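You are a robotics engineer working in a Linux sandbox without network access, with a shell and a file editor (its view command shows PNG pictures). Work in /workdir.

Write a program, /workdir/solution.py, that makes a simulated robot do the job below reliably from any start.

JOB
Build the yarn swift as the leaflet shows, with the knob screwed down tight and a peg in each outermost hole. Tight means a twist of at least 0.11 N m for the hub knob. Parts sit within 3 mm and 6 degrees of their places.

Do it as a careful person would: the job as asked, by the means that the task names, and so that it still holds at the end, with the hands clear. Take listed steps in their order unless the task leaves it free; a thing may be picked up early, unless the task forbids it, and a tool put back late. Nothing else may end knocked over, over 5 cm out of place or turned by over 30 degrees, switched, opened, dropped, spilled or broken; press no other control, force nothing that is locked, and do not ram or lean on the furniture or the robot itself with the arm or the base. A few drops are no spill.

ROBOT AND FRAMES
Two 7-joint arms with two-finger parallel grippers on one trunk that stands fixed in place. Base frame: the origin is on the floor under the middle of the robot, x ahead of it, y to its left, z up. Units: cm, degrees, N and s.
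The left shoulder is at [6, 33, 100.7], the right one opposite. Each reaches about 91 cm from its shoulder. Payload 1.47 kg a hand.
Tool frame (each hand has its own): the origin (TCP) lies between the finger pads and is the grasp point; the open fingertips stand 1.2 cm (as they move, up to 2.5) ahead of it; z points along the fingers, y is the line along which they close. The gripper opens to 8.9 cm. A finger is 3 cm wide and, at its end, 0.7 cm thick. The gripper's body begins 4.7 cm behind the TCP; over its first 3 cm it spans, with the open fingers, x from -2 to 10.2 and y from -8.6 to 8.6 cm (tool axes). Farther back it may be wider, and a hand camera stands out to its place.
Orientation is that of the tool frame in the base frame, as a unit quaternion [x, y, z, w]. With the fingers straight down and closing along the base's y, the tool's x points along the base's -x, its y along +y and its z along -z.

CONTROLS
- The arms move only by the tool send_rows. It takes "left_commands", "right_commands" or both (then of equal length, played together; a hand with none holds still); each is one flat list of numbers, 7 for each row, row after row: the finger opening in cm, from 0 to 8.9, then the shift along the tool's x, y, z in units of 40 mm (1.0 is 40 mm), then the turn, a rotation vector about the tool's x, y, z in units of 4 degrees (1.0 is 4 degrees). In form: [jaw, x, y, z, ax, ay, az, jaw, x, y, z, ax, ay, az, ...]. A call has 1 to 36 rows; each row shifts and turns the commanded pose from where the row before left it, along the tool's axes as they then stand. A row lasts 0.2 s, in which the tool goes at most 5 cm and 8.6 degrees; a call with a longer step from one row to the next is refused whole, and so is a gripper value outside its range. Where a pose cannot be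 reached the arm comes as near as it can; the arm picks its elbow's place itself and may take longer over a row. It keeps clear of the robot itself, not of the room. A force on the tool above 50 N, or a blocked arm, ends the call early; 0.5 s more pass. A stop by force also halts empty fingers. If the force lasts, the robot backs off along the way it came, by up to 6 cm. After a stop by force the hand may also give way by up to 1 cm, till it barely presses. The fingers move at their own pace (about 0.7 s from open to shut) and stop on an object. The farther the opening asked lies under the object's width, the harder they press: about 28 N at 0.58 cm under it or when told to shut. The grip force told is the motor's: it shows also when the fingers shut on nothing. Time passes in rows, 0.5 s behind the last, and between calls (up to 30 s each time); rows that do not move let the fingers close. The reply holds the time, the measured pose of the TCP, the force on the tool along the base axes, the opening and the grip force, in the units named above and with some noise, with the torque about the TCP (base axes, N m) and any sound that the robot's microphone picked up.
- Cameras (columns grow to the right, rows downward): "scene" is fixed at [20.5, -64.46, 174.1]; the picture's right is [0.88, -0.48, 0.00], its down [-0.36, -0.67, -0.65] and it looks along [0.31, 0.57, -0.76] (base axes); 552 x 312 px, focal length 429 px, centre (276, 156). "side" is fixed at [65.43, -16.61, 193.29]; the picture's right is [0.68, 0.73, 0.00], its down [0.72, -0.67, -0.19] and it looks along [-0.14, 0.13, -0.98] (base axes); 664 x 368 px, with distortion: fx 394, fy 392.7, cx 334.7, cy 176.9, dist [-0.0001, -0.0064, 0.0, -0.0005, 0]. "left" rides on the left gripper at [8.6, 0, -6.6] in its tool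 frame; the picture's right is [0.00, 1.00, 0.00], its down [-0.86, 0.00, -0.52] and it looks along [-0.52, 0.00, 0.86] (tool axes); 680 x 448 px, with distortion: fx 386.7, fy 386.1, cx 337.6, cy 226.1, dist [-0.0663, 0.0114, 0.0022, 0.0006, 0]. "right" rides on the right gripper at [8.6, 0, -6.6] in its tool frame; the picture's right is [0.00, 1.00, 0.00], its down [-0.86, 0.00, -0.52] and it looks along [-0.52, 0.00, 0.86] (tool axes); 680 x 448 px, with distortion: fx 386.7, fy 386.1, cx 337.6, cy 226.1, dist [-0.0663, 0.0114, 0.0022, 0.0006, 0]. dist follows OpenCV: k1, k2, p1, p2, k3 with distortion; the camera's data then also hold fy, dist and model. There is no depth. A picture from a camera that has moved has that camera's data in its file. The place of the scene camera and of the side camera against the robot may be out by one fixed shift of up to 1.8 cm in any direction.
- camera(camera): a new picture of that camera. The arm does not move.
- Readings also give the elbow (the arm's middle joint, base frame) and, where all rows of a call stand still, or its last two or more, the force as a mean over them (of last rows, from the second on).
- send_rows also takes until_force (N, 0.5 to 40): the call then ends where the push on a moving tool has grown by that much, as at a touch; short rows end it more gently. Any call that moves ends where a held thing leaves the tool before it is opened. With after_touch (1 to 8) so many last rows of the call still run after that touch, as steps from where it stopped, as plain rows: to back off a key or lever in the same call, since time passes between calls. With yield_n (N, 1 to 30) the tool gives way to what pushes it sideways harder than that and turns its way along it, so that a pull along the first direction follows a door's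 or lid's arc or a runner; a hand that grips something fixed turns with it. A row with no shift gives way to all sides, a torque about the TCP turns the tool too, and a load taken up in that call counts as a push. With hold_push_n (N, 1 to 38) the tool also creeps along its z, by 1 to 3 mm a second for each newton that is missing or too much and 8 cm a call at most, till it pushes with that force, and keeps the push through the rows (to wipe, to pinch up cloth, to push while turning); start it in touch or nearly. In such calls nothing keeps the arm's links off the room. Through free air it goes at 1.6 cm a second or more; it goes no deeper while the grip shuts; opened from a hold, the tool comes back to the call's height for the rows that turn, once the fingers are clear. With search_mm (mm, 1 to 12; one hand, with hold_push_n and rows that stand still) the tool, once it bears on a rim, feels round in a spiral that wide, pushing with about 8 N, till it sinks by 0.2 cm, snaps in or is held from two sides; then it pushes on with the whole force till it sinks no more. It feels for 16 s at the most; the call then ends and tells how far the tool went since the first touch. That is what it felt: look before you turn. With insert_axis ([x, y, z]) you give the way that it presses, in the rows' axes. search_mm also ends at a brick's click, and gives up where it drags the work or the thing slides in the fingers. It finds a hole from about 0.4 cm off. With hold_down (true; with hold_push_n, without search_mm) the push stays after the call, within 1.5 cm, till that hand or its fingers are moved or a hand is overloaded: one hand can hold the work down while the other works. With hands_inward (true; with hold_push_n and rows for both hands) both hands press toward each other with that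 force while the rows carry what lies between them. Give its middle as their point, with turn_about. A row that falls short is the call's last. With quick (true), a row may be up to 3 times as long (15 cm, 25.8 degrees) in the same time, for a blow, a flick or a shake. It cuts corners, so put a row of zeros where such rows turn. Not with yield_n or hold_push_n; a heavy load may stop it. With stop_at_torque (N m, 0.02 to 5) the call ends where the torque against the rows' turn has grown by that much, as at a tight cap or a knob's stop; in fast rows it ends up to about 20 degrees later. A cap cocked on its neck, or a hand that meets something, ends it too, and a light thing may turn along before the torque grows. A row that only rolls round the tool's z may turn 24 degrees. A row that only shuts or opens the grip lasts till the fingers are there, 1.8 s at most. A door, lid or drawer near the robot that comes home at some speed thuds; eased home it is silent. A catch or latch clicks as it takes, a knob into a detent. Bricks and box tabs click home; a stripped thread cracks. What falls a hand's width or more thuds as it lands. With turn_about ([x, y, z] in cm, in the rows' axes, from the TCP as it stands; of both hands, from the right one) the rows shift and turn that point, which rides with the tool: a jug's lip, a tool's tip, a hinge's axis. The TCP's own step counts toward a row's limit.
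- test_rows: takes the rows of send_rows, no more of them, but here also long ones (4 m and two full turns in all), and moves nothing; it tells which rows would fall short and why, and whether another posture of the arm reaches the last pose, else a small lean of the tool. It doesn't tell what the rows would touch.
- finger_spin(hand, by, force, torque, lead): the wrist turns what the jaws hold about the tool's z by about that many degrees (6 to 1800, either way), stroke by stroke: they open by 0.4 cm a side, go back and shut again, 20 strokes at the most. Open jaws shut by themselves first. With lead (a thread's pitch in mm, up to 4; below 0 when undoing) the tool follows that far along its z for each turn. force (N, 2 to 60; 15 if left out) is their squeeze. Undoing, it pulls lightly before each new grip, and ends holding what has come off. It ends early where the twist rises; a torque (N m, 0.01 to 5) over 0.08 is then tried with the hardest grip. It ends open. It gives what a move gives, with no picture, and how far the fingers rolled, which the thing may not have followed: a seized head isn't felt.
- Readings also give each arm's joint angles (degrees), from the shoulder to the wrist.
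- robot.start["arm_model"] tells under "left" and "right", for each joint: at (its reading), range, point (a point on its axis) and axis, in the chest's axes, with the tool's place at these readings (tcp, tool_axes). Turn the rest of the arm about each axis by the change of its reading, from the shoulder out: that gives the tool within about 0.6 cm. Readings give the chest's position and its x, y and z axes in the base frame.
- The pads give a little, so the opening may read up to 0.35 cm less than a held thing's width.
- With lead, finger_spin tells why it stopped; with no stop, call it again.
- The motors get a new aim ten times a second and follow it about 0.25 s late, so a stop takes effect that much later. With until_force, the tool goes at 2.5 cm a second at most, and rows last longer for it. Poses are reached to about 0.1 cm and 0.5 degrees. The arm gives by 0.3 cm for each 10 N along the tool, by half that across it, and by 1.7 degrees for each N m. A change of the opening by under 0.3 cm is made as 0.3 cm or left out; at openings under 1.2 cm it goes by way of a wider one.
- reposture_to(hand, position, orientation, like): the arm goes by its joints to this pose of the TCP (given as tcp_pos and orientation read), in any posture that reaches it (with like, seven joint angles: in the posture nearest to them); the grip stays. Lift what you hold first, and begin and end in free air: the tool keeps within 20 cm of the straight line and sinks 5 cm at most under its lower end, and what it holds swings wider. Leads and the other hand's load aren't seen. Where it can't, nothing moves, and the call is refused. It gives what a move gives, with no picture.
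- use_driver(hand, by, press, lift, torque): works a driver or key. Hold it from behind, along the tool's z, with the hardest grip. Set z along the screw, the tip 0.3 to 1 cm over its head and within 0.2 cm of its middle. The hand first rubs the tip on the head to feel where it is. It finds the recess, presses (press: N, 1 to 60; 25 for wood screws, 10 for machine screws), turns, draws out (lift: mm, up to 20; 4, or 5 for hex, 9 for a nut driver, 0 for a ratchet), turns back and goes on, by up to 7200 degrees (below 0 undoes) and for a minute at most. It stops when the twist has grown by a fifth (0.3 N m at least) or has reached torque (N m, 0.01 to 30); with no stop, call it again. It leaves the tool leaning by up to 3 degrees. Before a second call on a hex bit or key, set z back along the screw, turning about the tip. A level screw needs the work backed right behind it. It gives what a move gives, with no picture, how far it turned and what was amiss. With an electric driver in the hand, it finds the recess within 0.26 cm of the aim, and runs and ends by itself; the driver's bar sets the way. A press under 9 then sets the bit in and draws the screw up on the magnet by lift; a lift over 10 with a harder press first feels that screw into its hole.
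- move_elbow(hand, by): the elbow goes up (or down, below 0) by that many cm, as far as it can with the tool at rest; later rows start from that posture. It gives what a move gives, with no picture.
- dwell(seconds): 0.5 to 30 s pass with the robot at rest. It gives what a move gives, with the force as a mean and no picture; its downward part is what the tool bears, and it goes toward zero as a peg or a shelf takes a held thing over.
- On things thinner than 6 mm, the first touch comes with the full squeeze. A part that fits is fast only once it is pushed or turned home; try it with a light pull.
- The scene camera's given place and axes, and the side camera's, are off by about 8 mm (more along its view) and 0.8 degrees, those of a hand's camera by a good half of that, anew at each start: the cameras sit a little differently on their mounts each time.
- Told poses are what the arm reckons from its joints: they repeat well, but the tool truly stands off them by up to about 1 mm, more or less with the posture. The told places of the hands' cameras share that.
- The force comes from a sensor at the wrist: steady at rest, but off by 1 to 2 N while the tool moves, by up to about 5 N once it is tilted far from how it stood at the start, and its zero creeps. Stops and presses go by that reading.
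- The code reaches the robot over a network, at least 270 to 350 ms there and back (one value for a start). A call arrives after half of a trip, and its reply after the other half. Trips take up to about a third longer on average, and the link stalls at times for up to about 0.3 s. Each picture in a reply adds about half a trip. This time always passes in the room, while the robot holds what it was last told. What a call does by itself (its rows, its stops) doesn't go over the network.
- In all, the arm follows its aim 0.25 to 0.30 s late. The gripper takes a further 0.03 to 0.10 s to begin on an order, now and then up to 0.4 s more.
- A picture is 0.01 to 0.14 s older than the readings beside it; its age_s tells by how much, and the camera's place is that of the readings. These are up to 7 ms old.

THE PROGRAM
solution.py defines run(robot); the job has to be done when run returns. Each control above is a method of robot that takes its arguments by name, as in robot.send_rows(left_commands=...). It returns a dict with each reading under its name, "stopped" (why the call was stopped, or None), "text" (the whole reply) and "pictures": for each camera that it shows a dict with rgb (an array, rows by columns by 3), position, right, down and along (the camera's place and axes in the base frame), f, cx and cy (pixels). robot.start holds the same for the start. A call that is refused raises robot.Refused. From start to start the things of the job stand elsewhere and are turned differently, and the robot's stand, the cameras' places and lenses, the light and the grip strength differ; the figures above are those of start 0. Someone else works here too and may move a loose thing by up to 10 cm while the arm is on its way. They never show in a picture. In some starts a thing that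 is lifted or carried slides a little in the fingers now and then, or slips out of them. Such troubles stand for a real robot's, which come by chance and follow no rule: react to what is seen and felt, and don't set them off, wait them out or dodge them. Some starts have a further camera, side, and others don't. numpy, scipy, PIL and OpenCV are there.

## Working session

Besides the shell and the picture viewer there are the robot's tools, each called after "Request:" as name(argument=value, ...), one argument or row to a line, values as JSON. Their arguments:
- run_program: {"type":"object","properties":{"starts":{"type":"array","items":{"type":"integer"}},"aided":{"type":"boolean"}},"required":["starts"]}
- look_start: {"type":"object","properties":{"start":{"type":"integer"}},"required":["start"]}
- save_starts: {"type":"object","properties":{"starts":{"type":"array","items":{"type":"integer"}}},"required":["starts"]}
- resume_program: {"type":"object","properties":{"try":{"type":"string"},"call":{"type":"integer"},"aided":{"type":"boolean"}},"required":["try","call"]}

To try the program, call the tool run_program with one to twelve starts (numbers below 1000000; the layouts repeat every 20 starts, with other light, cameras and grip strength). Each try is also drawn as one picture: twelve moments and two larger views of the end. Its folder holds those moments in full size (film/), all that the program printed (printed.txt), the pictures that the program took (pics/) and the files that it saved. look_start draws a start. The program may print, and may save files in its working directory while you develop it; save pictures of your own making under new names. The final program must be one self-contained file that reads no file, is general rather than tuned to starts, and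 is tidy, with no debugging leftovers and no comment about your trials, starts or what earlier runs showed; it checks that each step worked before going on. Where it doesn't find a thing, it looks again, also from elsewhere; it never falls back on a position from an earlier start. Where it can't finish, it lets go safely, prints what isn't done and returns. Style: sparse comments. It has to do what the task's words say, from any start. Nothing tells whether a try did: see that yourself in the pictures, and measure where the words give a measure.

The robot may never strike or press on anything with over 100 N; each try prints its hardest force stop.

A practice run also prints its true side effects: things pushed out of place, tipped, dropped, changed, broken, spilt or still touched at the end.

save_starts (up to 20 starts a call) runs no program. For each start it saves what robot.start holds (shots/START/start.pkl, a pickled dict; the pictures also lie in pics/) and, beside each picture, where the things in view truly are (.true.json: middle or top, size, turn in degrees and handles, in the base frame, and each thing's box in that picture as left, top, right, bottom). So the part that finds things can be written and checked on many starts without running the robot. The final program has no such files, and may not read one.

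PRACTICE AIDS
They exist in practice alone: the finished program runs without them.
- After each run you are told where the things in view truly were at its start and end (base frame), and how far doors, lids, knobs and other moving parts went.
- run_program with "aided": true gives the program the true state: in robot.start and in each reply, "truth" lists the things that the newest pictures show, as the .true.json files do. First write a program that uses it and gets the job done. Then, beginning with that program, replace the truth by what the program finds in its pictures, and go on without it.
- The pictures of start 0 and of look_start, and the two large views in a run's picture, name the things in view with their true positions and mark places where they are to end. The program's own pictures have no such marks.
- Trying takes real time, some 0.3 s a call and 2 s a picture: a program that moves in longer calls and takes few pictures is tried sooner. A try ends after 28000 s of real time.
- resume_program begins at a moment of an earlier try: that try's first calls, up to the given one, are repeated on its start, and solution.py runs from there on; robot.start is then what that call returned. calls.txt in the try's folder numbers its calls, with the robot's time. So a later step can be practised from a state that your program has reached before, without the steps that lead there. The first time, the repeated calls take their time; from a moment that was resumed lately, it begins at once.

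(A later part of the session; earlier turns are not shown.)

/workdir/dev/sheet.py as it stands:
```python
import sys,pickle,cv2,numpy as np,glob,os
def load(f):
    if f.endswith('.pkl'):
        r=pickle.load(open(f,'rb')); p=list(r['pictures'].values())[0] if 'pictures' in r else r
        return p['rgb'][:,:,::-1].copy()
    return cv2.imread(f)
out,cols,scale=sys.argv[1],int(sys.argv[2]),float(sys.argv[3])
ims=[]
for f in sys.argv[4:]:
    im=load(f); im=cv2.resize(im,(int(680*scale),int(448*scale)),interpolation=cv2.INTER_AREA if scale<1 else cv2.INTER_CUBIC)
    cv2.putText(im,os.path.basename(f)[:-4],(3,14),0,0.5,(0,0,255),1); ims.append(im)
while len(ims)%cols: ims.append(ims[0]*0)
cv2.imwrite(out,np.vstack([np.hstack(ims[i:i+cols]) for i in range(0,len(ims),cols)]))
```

View /workdir/v/a.jpg

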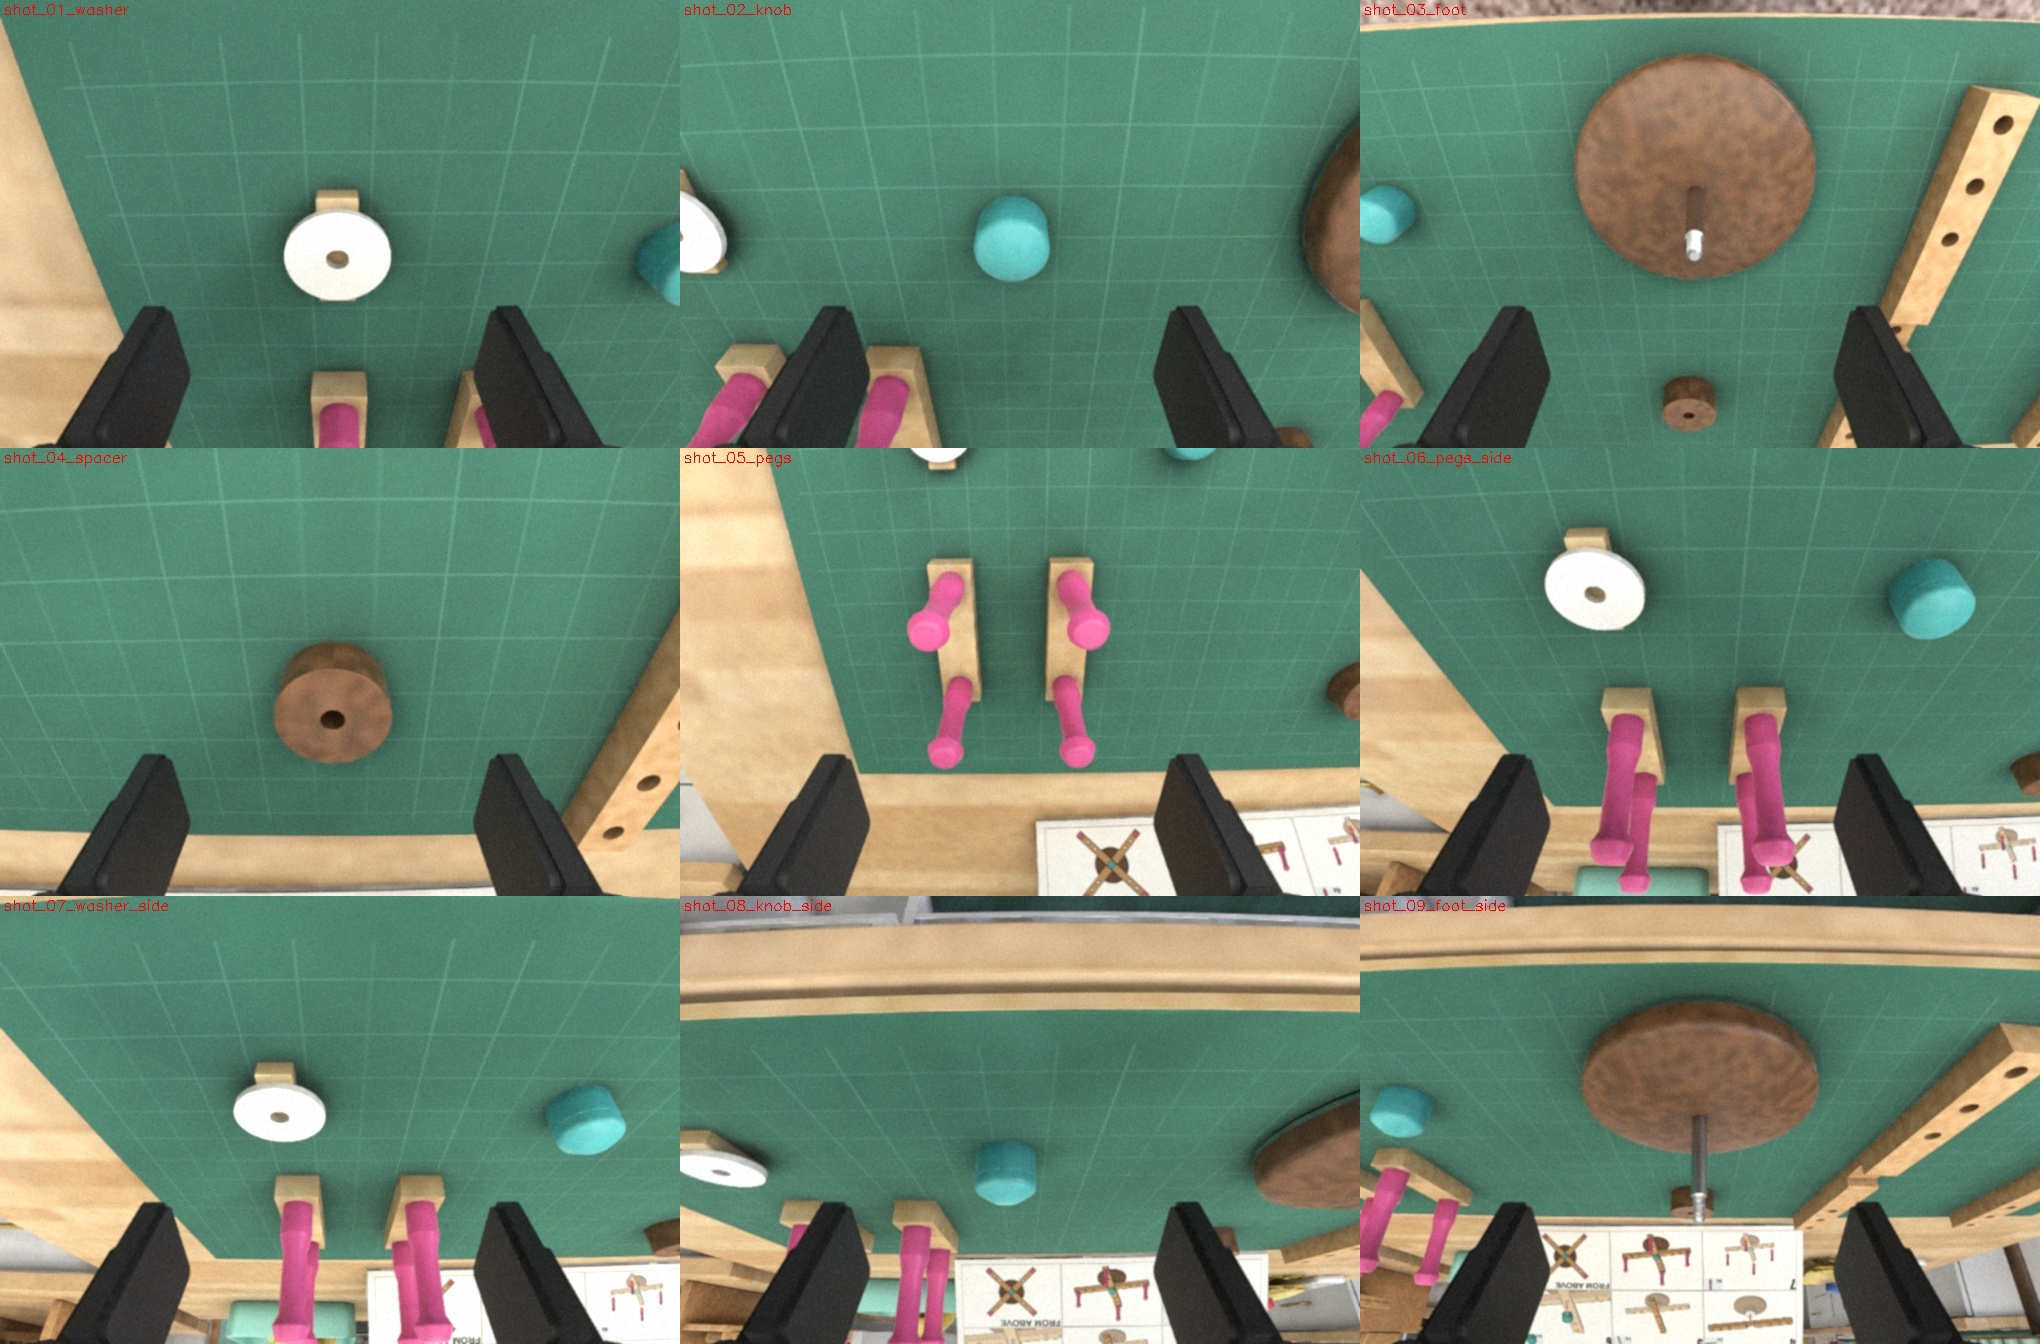

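```bash
cd /workdir; cat > /tmp/z.py <<'E'
import pickle,cv2,numpy as np
def L(n): return pickle.load(open(f'runs/003_start2/{n}.pkl','rb'))['pictures']['right']
def crop(n,x,y,w=110,h=130,s=5):
    im=L(n)['rgb'][:,:,::-1]
    c=cv2.getRectSubPix(np.ascontiguousarray(im),(w,h),(x,y))
    return cv2.resize(c,None,fx=s,fy=s,interpolation=cv2.INTER_CUBIC)
a=[crop('shot_09_foot_side',340,270),crop('shot_03_foot',335,220),crop('shot_08_knob_side',326,280),]
cv2.imwrite('v/a.jpg',np.hstack(a))
E
python3 /tmp/z.py; python3 -c "
import pickle
for s in [0,2,5]:
    d=pickle.load(open(f'shots/{s}/start.pkl','rb'))
    print(d['arm_model']['left']['range'],d['arm_model']['left']['point'][0], d['pictures']['left']['dist'],d['pictures']['left']['cx'],d['pictures']['right']['cx'])
for s in range(20):
    d=pickle.load(open(f'shots/{s}/start.pkl','rb'))
    print(s,d['left_joint angles'],d['right_joint angles'],d['left_orientation'],d['right_orientation'])
"
```

```text
[[-175.0, 175.0], [-116.0, 118.0], [-175.0, 175.0], [-3.0, 181.0], [-175.0, 175.0], [-95.0, 178.0], [-175.0, 175.0]] [6.0, 33.0, 0.0] [-0.0663  0.0114  0.0022  0.0006  0.    ] 337.6 337.6
[[-175.0, 175.0], [-116.0, 118.0], [-175.0, 175.0], [-3.0, 181.0], [-175.0, 175.0], [-95.0, 178.0], [-175.0, 175.0]] [6.0, 33.0, 0.0] [-0.0663  0.0114  0.0022  0.0006  0.    ] 337.6 337.6
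[[-175.0, 175.0], [-116.0, 118.0], [-175.0, 175.0], [-3.0, 181.0], [-175.0, 175.0], [-95.0, 178.0], [-175.0, 175.0]] [6.0, 33.0, 0.0] [-0.0663  0.0114  0.0022  0.0006  0.    ] 337.6 337.6
0 [52.3, -30.9, -17.5, 121.3, -8.9, 88.5, -142.6] [-39.0, 7.5, -3.4, 100.2, 0.5, 72.4, 137.5] [0.0, 1.0, 0.001, 0.0] [0.0, 1.0, 0.0, 0.0]
1 [32.9, -31.9, -16.0, 123.2, -8.4, 87.7, -160.3] [86.3, -20.9, -51.1, 113.0, -16.4, 80.8, -140.2] [-0.001, 1.0, 0.0, 0.0] [0.0, 1.0, 0.0, 0.001]
2 [35.2, -6.5, -5.8, 114.9, -0.7, 71.5, -150.3] [89.0, -41.0, -49.7, 119.2, -30.0, 90.0, -132.7] [-0.001, 1.0, 0.0, 0.0] [0.0, 1.0, 0.001, 0.001]
3 [38.1, -20.8, -15.7, 123.9, -5.7, 76.4, -155.2] [62.6, -21.7, -23.5, 120.1, -8.5, 80.1, -137.9] [-0.001, 1.0, 0.0, -0.001] [0.0, 1.0, 0.0, -0.001]
4 [111.9, -47.9, -81.8, 99.8, -47.4, 89.4, -145.2] [57.8, -24.1, -19.9, 116.1, -8.0, 86.7, -140.0] [-0.001, 1.0, 0.001, 0.001] [0.0, 1.0, 0.0, 0.0]
5 [39.5, -8.3, -10.8, 115.2, -1.7, 73.0, -150.7] [64.7, -30.2, -36.3, 121.3, -17.4, 84.2, -145.8] [0.0, 1.0, 0.001, 0.0] [0.0, 1.0, 0.0, 0.0]
6 [37.5, -12.1, 1.1, 115.5, 0.2, 76.6, -141.4] [81.3, -46.1, -47.9, 118.8, -32.5, 95.2, -139.4] [-0.001, 1.0, 0.0, 0.0] [0.0, 1.0, -0.001, 0.0]
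7 [40.3, -9.4, -12.5, 120.3, -2.3, 68.9, -151.1] [83.4, -19.9, -52.0, 123.6, -16.6, 69.7, -141.1] [-0.001, 1.0, 0.002, 0.0] [0.0, 1.0, 0.0, 0.0]
8 [60.9, -27.0, -22.6, 118.4, -10.1, 86.8, -138.9] [-11.1, 8.3, -29.8, 98.2, 4.3, 74.6, 138.2] [0.0, 1.0, 0.0, 0.0] [0.0, 1.0, 0.0, 0.0]
9 [46.1, -35.6, -30.5, 127.4, -17.3, 84.6, -157.9] [37.6, -6.9, 4.0, 109.1, 0.6, 77.8, -138.4] [0.001, 1.0, 0.0, -0.001] [0.001, 1.0, 0.0, -0.001]
10 [60.6, -20.8, -21.3, 114.4, -7.4, 85.2, -138.7] [80.2, -31.2, -45.2, 115.6, -21.6, 87.6, -139.6] [-0.001, 1.0, 0.0, 0.0] [0.001, 1.0, 0.001, 0.0]
11 [67.6, -31.1, -53.3, 127.1, -25.4, 74.3, -154.0] [7.4, 6.8, 23.3, 102.4, -2.8, 71.3, -148.6] [-0.001, 1.0, 0.0, 0.0] [-0.001, 1.0, 0.0, 0.0]
12 [46.6, -11.8, -18.4, 112.2, -3.9, 79.0, -150.9] [86.8, -45.0, -52.3, 116.4, -34.1, 94.2, -138.6] [0.001, 1.0, 0.001, 0.001] [-0.001, 1.0, 0.0, 0.0]
13 [37.3, -10.6, 2.1, 112.8, 0.4, 77.9, -140.7] [91.1, -35.1, -68.1, 117.3, -33.0, 79.5, -145.8] [0.0, 1.0, 0.0, -0.001] [0.0, 1.0, -0.001, 0.0]
14 [105.7, -38.8, -84.2, 100.4, -38.8, 85.5, -153.2] [27.9, 2.5, 7.6, 105.5, -0.4, 72.0, -144.5] [-0.001, 1.0, 0.001, 0.001] [-0.001, 1.0, 0.0, 0.001]
15 [40.2, -9.7, -12.6, 120.1, -2.2, 69.3, -151.4] [94.9, -40.8, -55.2, 109.6, -32.6, 95.6, -136.2] [-0.001, 1.0, -0.001, 0.001] [-0.001, 1.0, 0.0, -0.001]
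16 [39.4, -15.4, -14.3, 121.8, -4.0, 73.2, -153.4] [58.6, -23.6, -20.4, 116.6, -8.0, 85.7, -139.6] [0.001, 1.0, 0.0, 0.0] [0.0, 1.0, 0.0, 0.0]
17 [24.6, -2.7, 6.7, 114.1, 0.3, 68.6, -148.8] [76.6, -51.4, -48.3, 125.3, -35.8, 93.7, -141.0] [0.0, 1.0, 0.0, 0.0] [0.0, 1.0, 0.0, 0.0]
18 [38.9, -15.4, -14.6, 126.0, -4.1, 69.0, -153.7] [58.5, -23.8, -20.4, 116.7, -8.1, 85.8, -139.7] [-0.001, 1.0, 0.0, 0.0] [0.0, 1.0, 0.0, 0.0]
19 [39.2, -16.0, -14.6, 122.6, -4.2, 72.9, -153.6] [78.0, -36.2, -43.0, 117.0, -23.7, 91.0, -139.4] [-0.001, 1.0, 0.0, 0.001] [0.001, 1.0, 0.001, 0.0]
```

View /workdir/v/a.jpg

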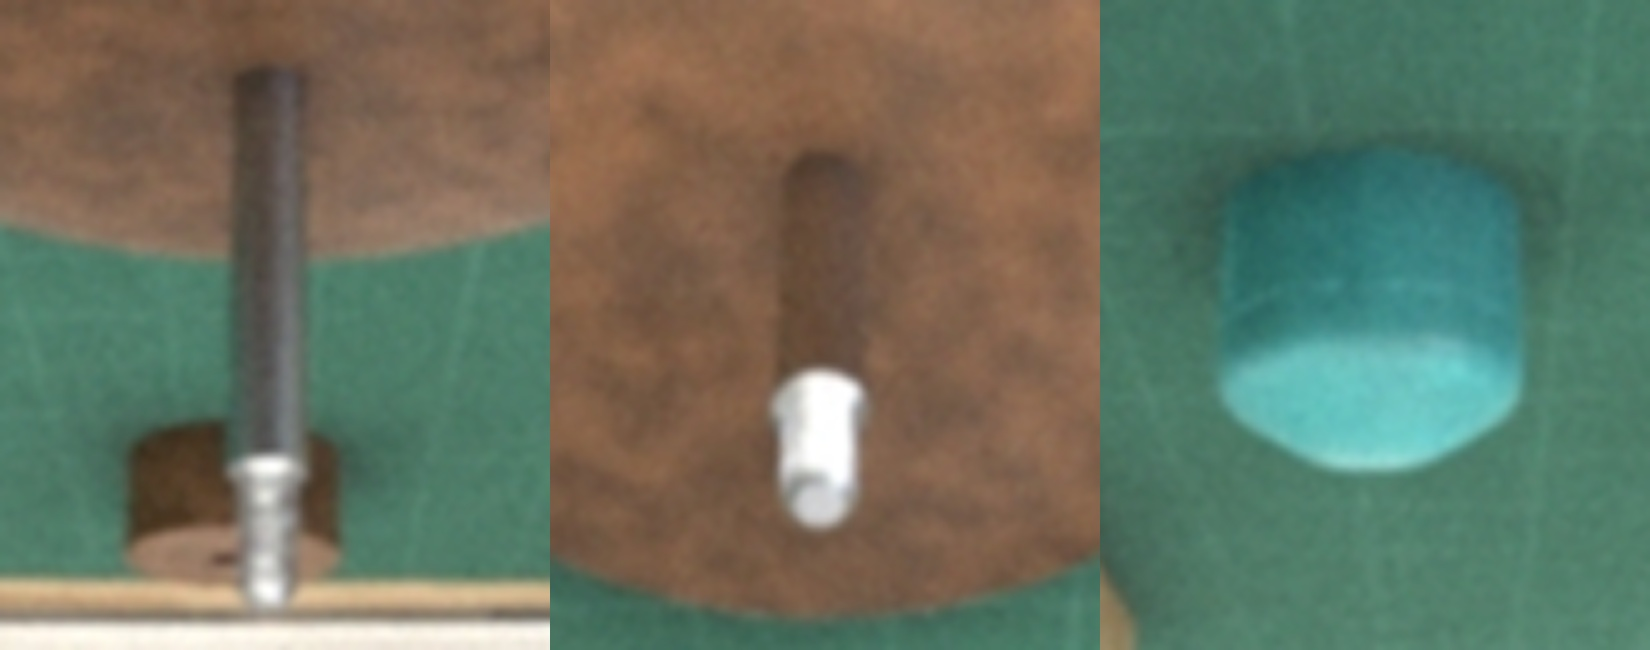

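```bash
cd /workdir
python3 - <<'E'
import pickle,numpy as np
from scipy.spatial.transform import Rotation as Rot
np.set_printoptions(precision=3,suppress=True,linewidth=150)
for s in range(0,20,2):
    d=pickle.load(open(f'shots/{s}/start.pkl','rb'))
    o=[]
    for h in ['left','right']:
        p=d['pictures'][h]; R=Rot.from_quat(d[h+'_orientation']).as_matrix(); t=np.array(d[h+'_tcp_pos'])
        C=np.array([p['right'],p['down'],p['along']]).T
        o+= [R.T@(p['position']-t), (R.T@C)[:,2], np.array(d['arm_model'][h]['tcp'])+d['chest position']-t]
    print(s,*o)
E
```

```text
0 [ 8.59   0.023 -6.61 ] [-0.518 -0.     0.855] [-0.01  0.02  0.  ] [ 8.74 -0.14 -6.61] [-0.518  0.001  0.855] [-0.04  0.    0.  ]
2 [ 8.66  -0.013 -6.61 ] [-0.519 -0.003  0.855] [ 0.01 -0.03 -0.03] [ 8.667  0.113 -6.617] [-0.517 -0.004  0.856] [-0.01 -0.02 -0.01]
4 [ 8.597  0.01  -6.587] [-0.517  0.     0.856] [ 0.01 -0.03 -0.01] [ 8.66 -0.1  -6.65] [-0.517  0.001  0.856] [-0.01  0.    0.01]
6 [ 8.6    0.037 -6.57 ] [-0.518 -0.002  0.855] [ 0.01 -0.03 -0.  ] [ 8.61  -0.153 -6.62 ] [-0.517 -0.001  0.856] [-0.01 -0.02  0.  ]
8 [ 8.67 -0.03 -6.61] [-0.516  0.002  0.857] [ 0.   -0.01 -0.  ] [ 8.57  0.1  -6.61] [-0.517  0.001  0.856] [-0.03 -0.03  0.  ]
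10 [ 8.62  -0.013 -6.54 ] [-0.517 -0.001  0.856] [ 0.02 -0.02  0.  ] [ 8.63   0.096 -6.61 ] [-0.518 -0.     0.856] [-0.02 -0.03 -0.01]
12 [ 8.597  0.066 -6.597] [-0.518 -0.001  0.856] [ 0.01 -0.01  0.  ] [ 8.61  -0.173 -6.59 ] [-0.518 -0.     0.855] [-0.01 -0.01 -0.  ]
14 [ 8.607  0.06  -6.577] [-0.516 -0.001  0.856] [ 0.02 -0.02 -0.02] [ 8.527 -0.133 -6.587] [-0.516 -0.001  0.856] [ 0.   -0.04 -0.01]
16 [ 8.65  -0.057 -6.61 ] [-0.518 -0.     0.855] [-0.02 -0.01 -0.  ] [ 8.75  0.02 -6.63] [-0.517 -0.001  0.856] [-0.01 -0.01  0.01]
18 [ 8.63  -0.013 -6.61 ] [-0.518 -0.001  0.855] [ 0.02 -0.02  0.01] [ 8.73 -0.09 -6.63] [-0.518  0.     0.856] [0.   0.   0.02]
```

```bash
cd /workdir; cat > dev/base.py <<'E'
import numpy as np, cv2, pickle
from scipy.spatial.transform import Rotation as Rot
np.set_printoptions(precision=2, suppress=True, linewidth=150)

DOWN = np.diag([-1.0, 1.0, -1.0])
def rz(d): return Rot.from_euler('z', d, degrees=True).as_matrix()
def ry(d): return Rot.from_euler('y', d, degrees=True).as_matrix()
def rx(d): return Rot.from_euler('x', d, degrees=True).as_matrix()
def down(yaw=0, pitch=0): return rz(yaw) @ ry(-pitch) @ DOWN
def wrap(a): return (a + 180) % 360 - 180
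SH = {'left': np.array([6, 33.]), 'right': np.array([6, -33.])}

class Bot:
    def __init__(s, robot):
        s.r = robot; s.last = robot.start; s.n = 0
        if 'left_tcp_pos' not in s.last: s.last = robot.dwell(seconds=0.5)
        s.jaw = {h: (0 if s.last[h + '_grasp_force'] > 5 else min(8.9, s.last[h + '_opening'])) for h in SH}
    def pose(s, h):
        return np.array(s.last[h + '_tcp_pos'], float), Rot.from_quat(s.last[h + '_orientation']).as_matrix()
    def yaw(s, h):
        y = s.pose(h)[1][:, 1]; return np.degrees(np.arctan2(-y[0], y[1]))
    def rel(s, h, p, yaw):
        d = np.array(p[:2]) - SH[h]; return wrap(yaw - np.degrees(np.arctan2(d[1], d[0])) - 180)
    def rows(s, h, way, jaw=None, step=4.5, turn=8.0):
        p, R = s.pose(h); out = []
        if jaw is None: jaw = s.jaw[h]
        for q, Q in way:
            q = np.array(q, float)
            rv = Rot.from_matrix(R.T @ Q).as_rotvec()
            n = max(1, int(np.ceil(max(np.linalg.norm(q - p) / step, np.degrees(np.linalg.norm(rv)) / turn))))
            d = (q - p) / n; dR = Rot.from_rotvec(rv / n).as_matrix()
            for i in range(n):
                out.append([jaw, *(R.T @ d / 4), *(np.degrees(rv / n) / 4)])
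                R = R @ dR
            p, R = q, Q
        return out
    def send(s, h, rows, **kw):
        for i in range(0, len(rows), 36):
            s.last = s.r.send_rows(**{h + '_commands': [float(v) for r in rows[i:i + 36] for v in r]}, **kw)
            s.jaw[h] = rows[min(i + 35, len(rows) - 1)][0]
            if s.last['stopped']: print('  STOP', s.last['stopped']); break
        return s.last
    def go(s, h, q, yaw=None, pitch=0, jaw=None, step=4.5, turn=8.0, **kw):
        p, R = s.pose(h); q = np.array(q, float); y0 = s.yaw(h)
        if yaw is None: yaw = y0
        az = lambda v: np.degrees(np.arctan2(*(v[:2] - SH[h])[::-1]))
        dy = s.rel(h, q, yaw) - s.rel(h, p, y0) + wrap(az(q) - az(p))
        way = [(q, down(yaw, pitch))]
        if abs(dy) > 100:
            way = [(p + (q - p) * k / 3, down(y0 + dy * k / 3, pitch * k / 3)) for k in (1, 2, 3)]
        return s.send(h, s.rows(h, way, jaw, step, turn), **kw)
    def by(s, h, d, **kw):
        p, R = s.pose(h)
        return s.send(h, s.rows(h, [(p + d, R)], kw.pop('jaw', None), kw.pop('step', 4.5)), **kw)
    def grip(s, h, jaw, n=1, **kw):
        return s.send(h, [[jaw, 0, 0, 0, 0, 0, 0]] * n, **kw)
    def shot(s, cam, name=None):
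        r = s.r.camera(camera=cam); pic = r['pictures'][cam]
        s.n += 1
        r['read'] = {k: v for k, v in s.last.items() if k not in ('pictures', 'truth')}
        pickle.dump(r, open(f'shot_{s.n:02d}_{name or cam}.pkl', 'wb'))
        s.truth = r.get('truth')
        return pic
    def rep(s, h, tag=''):
        L = s.last
        extra = {k: v for k, v in L.items() if not k.startswith(('left_', 'right_', 'chest', 'left j', 'right j')) and k not in ('text', 'truth', 'pictures', 'stopped', 'clock', 'arm_model')}
        print(tag, h[0], L[h + '_tcp_pos'], 'yaw %.1f' % s.yaw(h), 'F', L[h + '_force'], 'T', L[h + '_wrist_torque'], 'open', L[h + '_opening'], L[h + '_grasp_force'], extra or '')
    def tell(s, *names):
        for t in s.truth or []:
            if any(n in t['name'] for n in names): print('    truth', t['name'], t['centre'], t['yaw'], t['tilt'], t['foot_top_z'], {k: v for k, v in t.items() if k not in ('name', 'centre', 'yaw', 'tilt', 'foot_top_z', 'size', 'box')} or '')
E
cat dev/base.py > solution.py; cat >> solution.py <<'E'

def run(robot):
    b = Bot(robot)
    def rep(h): print(h, b.last[h+'_tcp_pos'], b.last[h+'_joint angles'], b.last[h+'_elbow'])
    b.go('right', [35, -35, 105], 180); rep('right')
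    h='left'
    b.go(h, [46, 18, 100], 90); rep(h)
    for k in range(3): b.grip(h, 8.9, 2); b.rep(h,'zero')
    for k in range(5): b.by(h, [0.03,0,0]); b.rep(h,'dx .03')
    for k in range(3): b.by(h, [0,0,-0.05]); b.rep(h,'dz .05')
    for yaw in (30, 90, 150, 210, 270):
        for z,pitch in ((86,0),(96,0),(88,15)):
            b.go(h, [54, 20, z], yaw, pitch); b.shot(h,'L'); rep(h)
    b.go(h, [46, 18, 88], 90)
    for j in (8.9,6,4.4,3,2,1.3,0):
        b.grip(h,j); b.rep(h); b.shot(h,'Ljaw')
    b.go(h, [40, 45, 105], 150, jaw=8.9)
    h='right'
    for yaw in (-30, -90, -150, -210, -270):
        for z,pitch in ((91,0),(99,0),(93,15)):
            b.go(h, [46, 8, z], yaw, pitch); b.shot(h,'R'); rep(h)
    b.go(h, [46, -5, 90], -90)
    for j in (8.9,6,4.4,3,2,1.3,0):
        b.grip(h,j); b.rep(h); b.shot(h,'Rjaw')
E
```

```text
(no output)
```

Request:
run_program(
  starts=[2],
  aided=true,
)

```text
start 2: the program ran to its end; ended at 130 s after 104 calls; force stops 0; side effects: none; picture: runs/004_start2/film.png
truly, at the start (base frame, cm): swift foot middle [34.2, 3.3, 79.5], turned -32.0 degrees; hub spacer middle [54.2, 2.7, 76.4], turned -136.0 degrees; slip washer middle [35.8, -30.3, 76.3], turned 90.0 degrees; swift arm middle [46.2, 17.8, 76.2], turned 175.0 degrees; swift arm middle [45.4, 35.8, 76.2], turned -180.0 degrees; skein peg middle [45.2, -22.2, 80.1], turned 90.0 degrees; skein peg middle [53.2, -22.1, 80.1], turned 90.0 degrees; skein peg middle [45.3, -30.2, 80.1], turned 90.0 degrees; skein peg middle [53.3, -30.1, 80.1], turned 90.0 degrees; hub knob middle [36.2, -15.6, 76.5], turned -53.0 degrees; swift project board middle [45.1, 2.8, 75.4], turned -90.0 degrees; yarn swift leaflet middle [81.0, -2.5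, 87.3], turned -88.0 degrees
truly, at the end (base frame, cm): swift foot middle [34.2, 3.3, 79.5], turned -32.0 degrees; hub spacer middle [54.2, 2.7, 76.4], turned -136.0 degrees; slip washer middle [35.8, -30.3, 76.3], turned 90.0 degrees; swift arm middle [46.2, 17.8, 76.2], turned 175.0 degrees; swift arm middle [45.4, 35.8, 76.2], turned -180.0 degrees; skein peg middle [45.2, -22.2, 80.1], turned 90.0 degrees; skein peg middle [53.2, -22.1, 80.1], turned 90.0 degrees; skein peg middle [45.3, -30.2, 80.1], turned 90.0 degrees; skein peg middle [53.3, -30.1, 80.1], turned 90.0 degrees; hub knob middle [36.2, -15.6, 76.5], turned -53.0 degrees; swift project board middle [45.1, 2.8, 75.4], turned -90.0 degrees; yarn swift leaflet middle [81.0, -2.5, 87.3], turned -88.0 degrees
 F [0.1, 0.0, 0.1] T [0.0, 0.02, 0.0] open 6.0 0.2 
 l [45.94, 18.1, 88.0] yaw 89.8 F [0.2, 0.0, 0.1] T [0.0, 0.03, 0.0] open 4.4 0.0 
 l [45.94, 18.1, 88.0] yaw 89.8 F [0.1, 0.1, 0.1] T [-0.02, 0.01, 0.0] open 3.01 0.1 
 l [45.94, 18.1, 88.0] yaw 89.8 F [0.2, -0.1, 0.1] T [0.02, 0.02, -0.01] open 2.0 0.1 
 l [45.94, 18.1, 88.0] yaw 89.8 F [0.0, 0.0, 0.1] T [0.0, 0.0, 0.0] open 1.28 0.0 
 l [45.94, 18.1, 88.0] yaw 89.8 F [0.0, 0.1, 0.1] T [-0.01, 0.0, 0.0] open 0.0 21.8 
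right [46.1, 7.94, 90.84] [62.4, 24.0, -19.9, 96.6, 9.2, 61.4, -110.2] [15.2, -19.28, 125.49]
right [45.93, 7.91, 99.01] [61.7, 20.0, -19.3, 88.5, 6.7, 72.5, -108.8] [14.5, -20.9, 126.5]
right [46.0, 8.11, 93.08] [71.3, 21.0, -23.5, 99.5, -7.7, 58.3, -96.8] [12.79, -19.49, 126.3]
right [45.98, 7.93, 90.98] [69.4, 25.0, -28.3, 96.7, 13.3, 61.7, -52.7] [14.2, -18.4, 125.31]
right [45.96, 8.04, 98.9] [68.5, 21.5, -28.0, 88.0, 10.3, 73.1, -51.1] [13.8, -19.9, 126.29]
right [46.13, 8.01, 93.01] [70.6, 34.4, -29.6, 79.0, 5.7, 80.8, -47.2] [15.21, -14.71, 122.29]
right [45.97, 7.92, 91.08] [78.0, 27.5, -39.1, 96.4, 19.3, 63.2, 3.3] [12.79, -16.91, 124.8]
right [45.89, 8.0, 99.0] [77.5, 23.6, -39.6, 87.9, 15.1, 74.0, 6.2] [12.6, -18.6, 125.88]
right [46.1, 8.06, 93.04] [65.9, 39.3, -33.8, 71.7, 22.5, 90.0, 2.6] [17.6, -14.2, 120.58]
right [45.95, 7.95, 90.9] [86.9, 32.0, -50.9, 96.1, 26.8, 65.0, 58.4] [11.09, -14.91, 123.79]
right [46.03, 8.0, 98.99] [86.2, 27.8, -52.3, 87.4, 22.2, 75.6, 61.8] [11.21, -16.79, 125.12]
right [45.93, 8.11, 93.02] [74.8, 33.6, -46.1, 86.9, 37.3, 79.6, 51.7] [14.69, -15.4, 123.11]
right [45.92, 7.95, 91.01] [93.4, 37.4, -61.1, 95.6, 34.9, 68.1, 113.8] [9.39, -13.01, 122.4]
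right [46.13, 7.93, 99.02] [92.7, 34.2, -64.4, 86.3, 31.2, 79.3, 116.2] [9.89, -14.5, 123.7]
right [45.99, 8.11, 93.03] [94.5, 27.3, -61.0, 105.3, 42.8, 58.5, 105.6] [9.41, -17.01, 125.61]
 r [45.9, -4.97, 89.85] yaw -90.3 F [0.0, 0.2, 0.1] T [-0.01, 0.0, 0.0] open 8.88 0.0 
 r [45.9, -4.97, 89.85] yaw -90.3 F [-0.1, 0.3, 0.1] T [-0.04, -0.02, 0.0] open 6.0 0.1 
 r [45.9, -4.97, 89.85] yaw -90.3 F [-0.1, 0.2, 0.0] T [-0.03, -0.01, 0.0] open 4.4 0.1 
 r [45.9, -4.97, 89.85] yaw -90.3 F [-0.1, 0.2, 0.1] T [-0.03, -0.02, 0.01] open 3.01 0.2 
 r [45.9, -4.97, 89.85] yaw -90.3 F [-0.1, 0.3, 0.0] T [-0.04, -0.02, 0.0] open 2.0 0.1 
 r [45.9, -4.97, 89.85] yaw -90.3 F [-0.1, 0.2, 0.1] T [-0.03, -0.02, 0.0] open 1.28 0.1 
 r [45.9, -4.97, 89.85] yaw -90.3 F [0.0, 0.2, 0.0] T [-0.03, 0.0, 0.0] open 0.0 22.0
```

```bash
cd /workdir; head -12 runs/004_start2/printed.txt; python3 - <<'E'
import pickle,numpy as np,glob
from scipy.spatial.transform import Rotation as Rot
np.set_printoptions(precision=3,suppress=True,linewidth=150)
for f in sorted(glob.glob('runs/004_start2/shot_*'))[::3]:
    d=pickle.load(open(f,'rb')); h=list(d['pictures'])[0]; r=d['read']
    p=d['pictures'][h]; R=Rot.from_quat(r[h+'_orientation']).as_matrix(); t=np.array(r[h+'_tcp_pos'])
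    C=np.array([p['right'],p['down'],p['along']]).T
    print(f[-14:],R.T@(p['position']-t), (R.T@C)[:,2], (R.T@C)[:,0])
E
python3 dev/sheet.py v/a.jpg 4 0.7 runs/004_start2/shot_0[1245]* runs/004_start2/shot_1[01689]* runs/004_start2/shot_2[0-2]*
```

```text
right [34.92, -35.02, 105.03] [28.5, -41.6, -22.9, 135.5, -15.0, 84.0, 12.8] [-6.99, -42.41, 125.81]
left [46.01, 18.05, 100.04] [25.3, -9.3, -4.4, 121.5, -1.0, 67.7, -68.7] [6.49, 33.19, 130.52]
zero l [45.99, 17.95, 99.99] yaw 90.0 F [-0.1, -0.1, 0.0] T [0.01, -0.01, -0.01] open 8.88 0.1 
zero l [45.99, 17.95, 99.99] yaw 90.0 F [-0.1, 0.0, 0.1] T [0.01, 0.0, -0.01] open 8.88 0.0 
zero l [45.99, 17.95, 99.99] yaw 90.0 F [0.1, -0.1, 0.0] T [0.01, 0.0, 0.0] open 8.88 0.0 
dx .03 l [45.99, 17.95, 99.99] yaw 90.0 F [0.1, 0.0, -0.1] T [0.0, 0.01, -0.01] open 8.88 0.1 
dx .03 l [46.12, 18.03, 99.99] yaw 90.0 F [-0.1, 0.0, 0.0] T [0.0, -0.02, 0.0] open 8.88 0.0 
dx .03 l [46.11, 18.02, 99.99] yaw 90.0 F [0.0, -0.1, -0.1] T [0.0, 0.0, -0.01] open 8.88 0.1 
dx .03 l [46.11, 18.01, 99.99] yaw 90.0 F [0.0, -0.1, 0.2] T [0.01, -0.01, 0.01] open 8.88 0.1 
dx .03 l [46.21, 17.98, 99.99] yaw 90.0 F [0.0, 0.0, 0.1] T [-0.01, 0.0, 0.01] open 8.88 0.1 
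dz .05 l [46.2, 17.98, 99.89] yaw 90.0 F [-0.2, -0.2, 0.2] T [0.03, -0.02, 0.0] open 8.88 0.2 
dz .05 l [46.2, 17.98, 99.89] yaw 90.0 F [-0.1, 0.0, 0.0] T [0.0, -0.01, 0.0] open 8.88 0.1 
/shot_01_L.pkl [ 8.745  0.028 -6.568] [-0.518 -0.001  0.856] [-0.     1.     0.001]
/shot_04_L.pkl [ 8.663  0.072 -6.589] [-0.516 -0.002  0.857] [-0.003  1.     0.001]
/shot_07_L.pkl [ 8.628  0.127 -6.627] [-0.516 -0.003  0.857] [-0.004  1.     0.001]
/shot_10_L.pkl [ 8.604  0.096 -6.637] [-0.517  0.     0.856] [-0.004  1.    -0.003]
/shot_13_L.pkl [ 8.551 -0.027 -6.592] [-0.519 -0.     0.855] [-0.005  1.    -0.003]
ot_16_Ljaw.pkl [ 8.68   0.044 -6.62 ] [-0.515 -0.003  0.857] [-0.001  1.     0.003]
ot_19_Ljaw.pkl [ 8.68   0.044 -6.62 ] [-0.515 -0.003  0.857] [-0.001  1.     0.003]
ot_22_Ljaw.pkl [ 8.68   0.044 -6.62 ] [-0.515 -0.003  0.857] [-0.001  1.     0.003]
/shot_25_R.pkl [ 8.754  0.082 -6.64 ] [-0.519 -0.001  0.855] [-0.001  1.     0.001]
/shot_28_R.pkl [ 8.77  -0.049 -6.675] [-0.517 -0.001  0.856] [-0.002  1.     0.   ]
/shot_31_R.pkl [ 8.656 -0.179 -6.468] [-0.517  0.004  0.856] [ 0.001  1.    -0.004]
/shot_34_R.pkl [ 8.573 -0.05  -6.643] [-0.514 -0.001  0.858] [-0.001  1.     0.001]
/shot_37_R.pkl [ 8.606  0.06  -6.571] [-0.515 -0.004  0.857] [-0.002  1.     0.003]
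ot_40_Rjaw.pkl [ 8.728 -0.04  -6.631] [-0.519  0.001  0.855] [-0.001  1.    -0.002]
ot_43_Rjaw.pkl [ 8.728 -0.04  -6.631] [-0.519  0.001  0.855] [-0.001  1.    -0.002]
```

View /workdir/v/a.jpg

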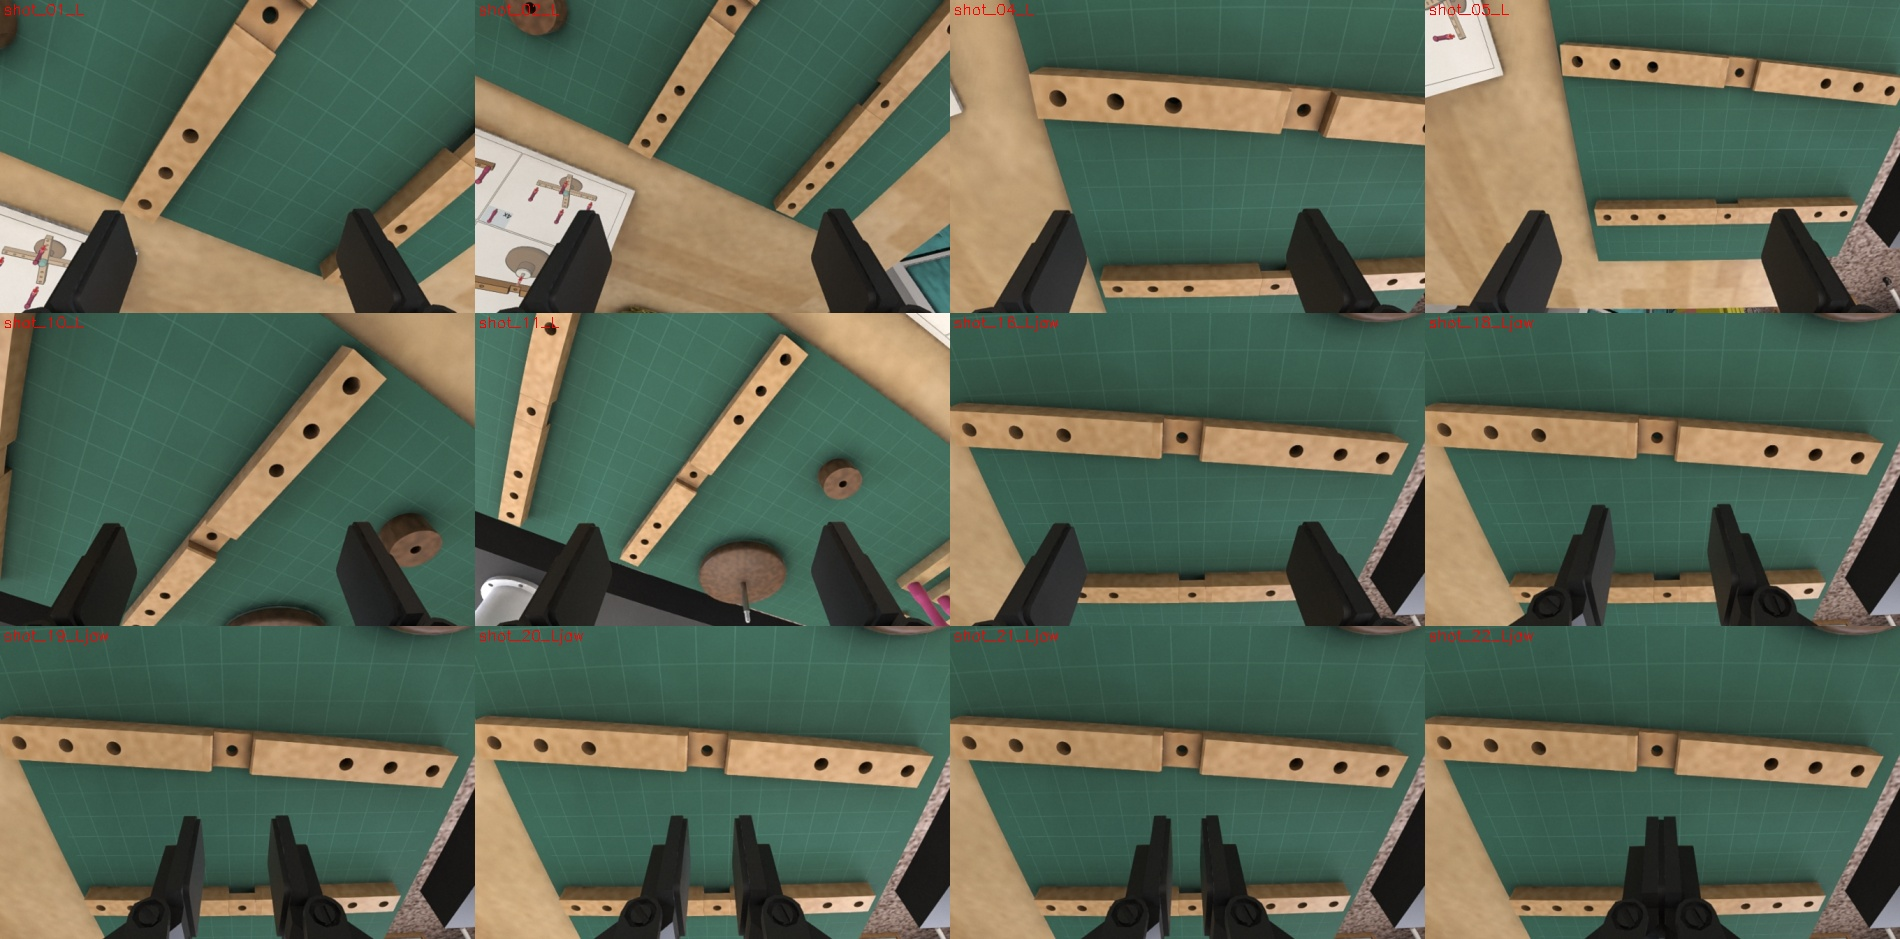

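```bash
cd /workdir; cat > dev/vis0.py <<'E'
import numpy as np, cv2, pickle, glob
from scipy.spatial.transform import Rotation as Rot
from scipy.optimize import least_squares
np.set_printoptions(precision=3,suppress=True,linewidth=150)
S=0.5175
CAM_R=np.array([[0,1,0],[-np.sqrt(1-S*S),0,-S],[-S,0,np.sqrt(1-S*S)]]).T
CAM_T=np.array([8.6,0,-6.6])
class V:
    def __init__(s,f,mode='cam'):
        d=pickle.load(open(f,'rb')); h=list(d['pictures'])[0]; s.r=r=d['read']; s.h=h; s.truth=d.get('truth')
        p=s.p=d['pictures'][h]; s.rgb=p['rgb']
        s.TR=Rot.from_quat(r[h+'_orientation']).as_matrix(); s.Tt=np.array(r[h+'_tcp_pos'])
        s.CR=Rot.from_matrix(np.array([p['right'],p['down'],p['along']]).T).as_matrix(); s.Ct=np.array(p['position'])
        s.K=np.array([[p['f'],0,p['cx']],[0,p['fy'],p['cy']],[0,0,1]]); s.D=np.array(p['dist'],float)
        s.set(np.zeros(6),mode)
    def set(s,x,mode='cam'):
        if mode=='cam': R,t=s.CR@CAM_R.T,s.Ct-s.CR@CAM_R.T@CAM_T
        elif mode=='tool': R,t=s.TR,s.Tt
        elif mode=='mix': R=s.CR@CAM_R.T; t=s.Tt
        elif mode=='mix2': R=s.TR; t=s.Ct-R@CAM_T
        s.toolR,s.toolt=R,t
        s.R=R@Rot.from_rotvec(np.radians(x[3:6])).as_matrix()@CAM_R; s.t=t+R@(CAM_T+x[:3])
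    def proj(s,P):
        c=(np.asarray(P,float)-s.t)@s.R; x=c[...,0]/c[...,2]; y=c[...,1]/c[...,2]
        k1,k2,p1,p2,k3=s.D; r2=x*x+y*y; g=1+k1*r2+k2*r2*r2+k3*r2**3
        return np.stack([s.K[0,0]*(x*g+2*p1*x*y+p2*(r2+2*x*x))+s.K[0,2],s.K[1,1]*(y*g+p1*(r2+2*y*y)+2*p2*x*y)+s.K[1,2]],-1)
    def ray(s,uv):
        n=cv2.undistortPointsIter(np.array(uv,float).reshape(-1,1,2),s.K,s.D,None,None,(3,30,1e-9))[:,0]
        return np.c_[n,np.ones(len(n))]@s.R.T
    def hit(s,uv,z):
        d=s.ray(uv); return s.t+d*((z-s.t[2])/d[:,2])[:,None]
    def sample(s,img,P):
        uv=s.proj(P).astype(np.float32)
        return cv2.remap(img,uv[...,0],uv[...,1],cv2.INTER_LINEAR)
    def ortho(s,c,half,res,img=None):
        g=np.arange(-half,half,res); P=np.stack([*np.meshgrid(c[0]+g,c[1]+g),np.full((len(g),len(g)),c[2])],-1)
        return s.sample(s.rgb if img is None else img,P)
def circle(v,img,c,r,span,sign=1,n=48,it=3):
    c=np.array(c,float); a=np.arange(n)*2*np.pi/n; U=np.c_[np.cos(a),np.sin(a),0*a]
    for _ in range(it):
        rr=np.linspace(r-span,r+span,41)
        pr=v.sample(img,c+U[:,None]*rr[None,:,None])
        g=sign*np.gradient(cv2.GaussianBlur(pr,(0,0),1.5,sigmaY=0.01),axis=1)
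        w=np.clip(g-0.6*g.max(1,keepdims=True),0,None); e=(w*rr).sum(1)/(w.sum(1)+1e-9)
        A=np.c_[U[:,:2],np.ones(n)]; ww=np.ones(n)
        for k in range(4):
            x=np.linalg.lstsq(A*ww[:,None],e*ww,rcond=None)[0]; res=e-A@x; ww=1/np.sqrt(1+(res/0.03)**2)
        c[:2]+=x[:2]
    return c,x[2],np.median(abs(res)),np.median(g.max(1))
E
cat > /tmp/cal.py <<'E'
import sys; sys.path.insert(0,'dev')
from vis0 import *
pts=[]
for c,yaw,up in (([46.2,17.8],175,1),([45.4,35.8],180,0)):
    u=np.array([np.cos(np.radians(yaw)),np.sin(np.radians(yaw))])
    for d in (-15.5,-12.5,-9.5,0,9.5,12.5,15.5): pts.append([*(c+u*d),76.2 if d==0 and up else 77.1])
pts.append([54.2,2.7,77.5]); pts=np.array(pts)
for H in 'LR':
    vs=[V(f) for f in sorted(glob.glob(f'runs/004_start2/shot_*_{H}.pkl'))]
    obs=[]
    for i,v in enumerate(vs):
        g=v.rgb[...,0].astype(np.float32)
        for j,P in enumerate(pts):
            uv=v.proj(P)
            if not(20<uv[0]<660 and 20<uv[1]<300) or np.linalg.norm(P-v.t)>38 or (P-v.t)@v.R[:,2]<3: continue
            o=v.ortho(P,1.3,0.05,g); o=cv2.GaussianBlur(o,(0,0),4)-cv2.GaussianBlur(o,(0,0),12); k=np.unravel_index(o.argmin(),o.shape)
            c,r,e,st=circle(v,g,P+[k[1]*.05-1.3,k[0]*.05-1.3,0],0.5,0.3)
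            if e<0.03 and st>2 and .35<r<.6: obs.append((i,j,v.proj(c),r))
    print(H,len(obs),'radii',{j:round(float(np.median([o[3] for o in obs if o[1]==j])),3) for j in sorted(set(o[1] for o in obs))})
    for mode in ('cam','tool','mix','mix2'):
        def f(x):
            for v in vs: v.set(x[:6],mode)
            Q=x[6:].reshape(-1,3)
            return np.r_[np.concatenate([(vs[i].proj(Q[j])-uv)*np.linalg.norm(Q[j]-vs[i].t)/386 for i,j,uv,_ in obs]),(Q-pts).ravel()*0.003]
        r=least_squares(f,np.r_[np.zeros(6),pts.ravel()],loss='soft_l1',f_scale=0.1)
        e=r.fun[:2*len(obs)]
        print(mode,r.x[:6],'rms cm',np.sqrt((e**2).mean()),'med',np.median(abs(e)))
        if mode in('cam','tool'): print((r.x[6:].reshape(-1,3)-pts)[[0,1,2,3,4,5,6,10,14]].T)
E
python3 /tmp/cal.py
```

```text
L 73 radii {0: 0.514, 1: 0.514, 2: 0.514, 3: 0.441, 4: 0.507, 5: 0.512, 7: 0.507, 8: 0.508, 9: 0.508, 10: 0.441, 11: 0.505, 14: 0.437}
cam [-0.001  0.037 -0.189 -0.16  -0.151  0.289] rms cm 0.015076674129247587 med 0.009916452735945892
[[-0.009 -0.5   -0.993  0.004  1.027  0.536  0.     0.02  -0.04 ]
 [-0.047 -0.005  0.038 -0.05  -0.149 -0.11   0.    -0.071 -0.14 ]
 [ 0.081  0.07   0.053  0.007  0.029  0.04   0.    -0.007  0.026]]
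tool [-0.042 -0.004 -0.342 -0.128  0.046 -0.159] rms cm 0.03369179337966148 med 0.016376025415434273
[[ 0.026 -0.463 -0.949  0.069  1.065  0.573  0.    -0.15   0.171]
 [ 0.107  0.115  0.12  -0.056 -0.2   -0.195  0.    -0.046  0.027]
 [ 0.248  0.253  0.237  0.194  0.179  0.175  0.     0.12   0.203]]
mix [-0.03  -0.005 -0.33  -0.141 -0.025 -0.16 ] rms cm 0.03348644100153129 med 0.021644366566752418
mix2 [-0.016  0.021 -0.179 -0.161 -0.067  0.357] rms cm 0.02212674091288387 med 0.010827742458198779
R 62 radii {0: 0.487, 1: 0.488, 2: 0.49, 3: 0.418, 4: 0.481, 5: 0.48, 6: 0.475, 14: 0.421}
cam [ 0.192  0.249  0.     0.077 -0.     0.156] rms cm 0.024280498419853035 med 0.014487635789335042
[[-0.035 -0.54  -1.024  0.001  1.035  0.542  0.06   0.    -0.044]
 [ 0.069  0.106  0.154  0.072 -0.029  0.019  0.056  0.     0.046]
 [-0.072 -0.066 -0.076 -0.119 -0.088 -0.102 -0.106  0.    -0.068]]
tool [ 0.259  0.11  -0.242 -0.123  0.029 -0.054] rms cm 0.04243572743704332 med 0.026176581526391716
[[-0.071 -0.513 -1.019 -0.026  0.964  0.456 -0.054  0.    -0.003]
 [ 0.076  0.112  0.143  0.034 -0.056 -0.024  0.002  0.    -0.007]
 [ 0.127  0.07   0.076  0.063  0.091  0.086  0.089  0.     0.078]]
mix [ 0.26   0.171 -0.152 -0.071 -0.103  0.3  ] rms cm 0.034938731336727244 med 0.023297121343497894
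mix2 [ 0.196  0.174 -0.142  0.025  0.174 -0.296] rms cm 0.043214551621224784 med 0.023820309926837195
```

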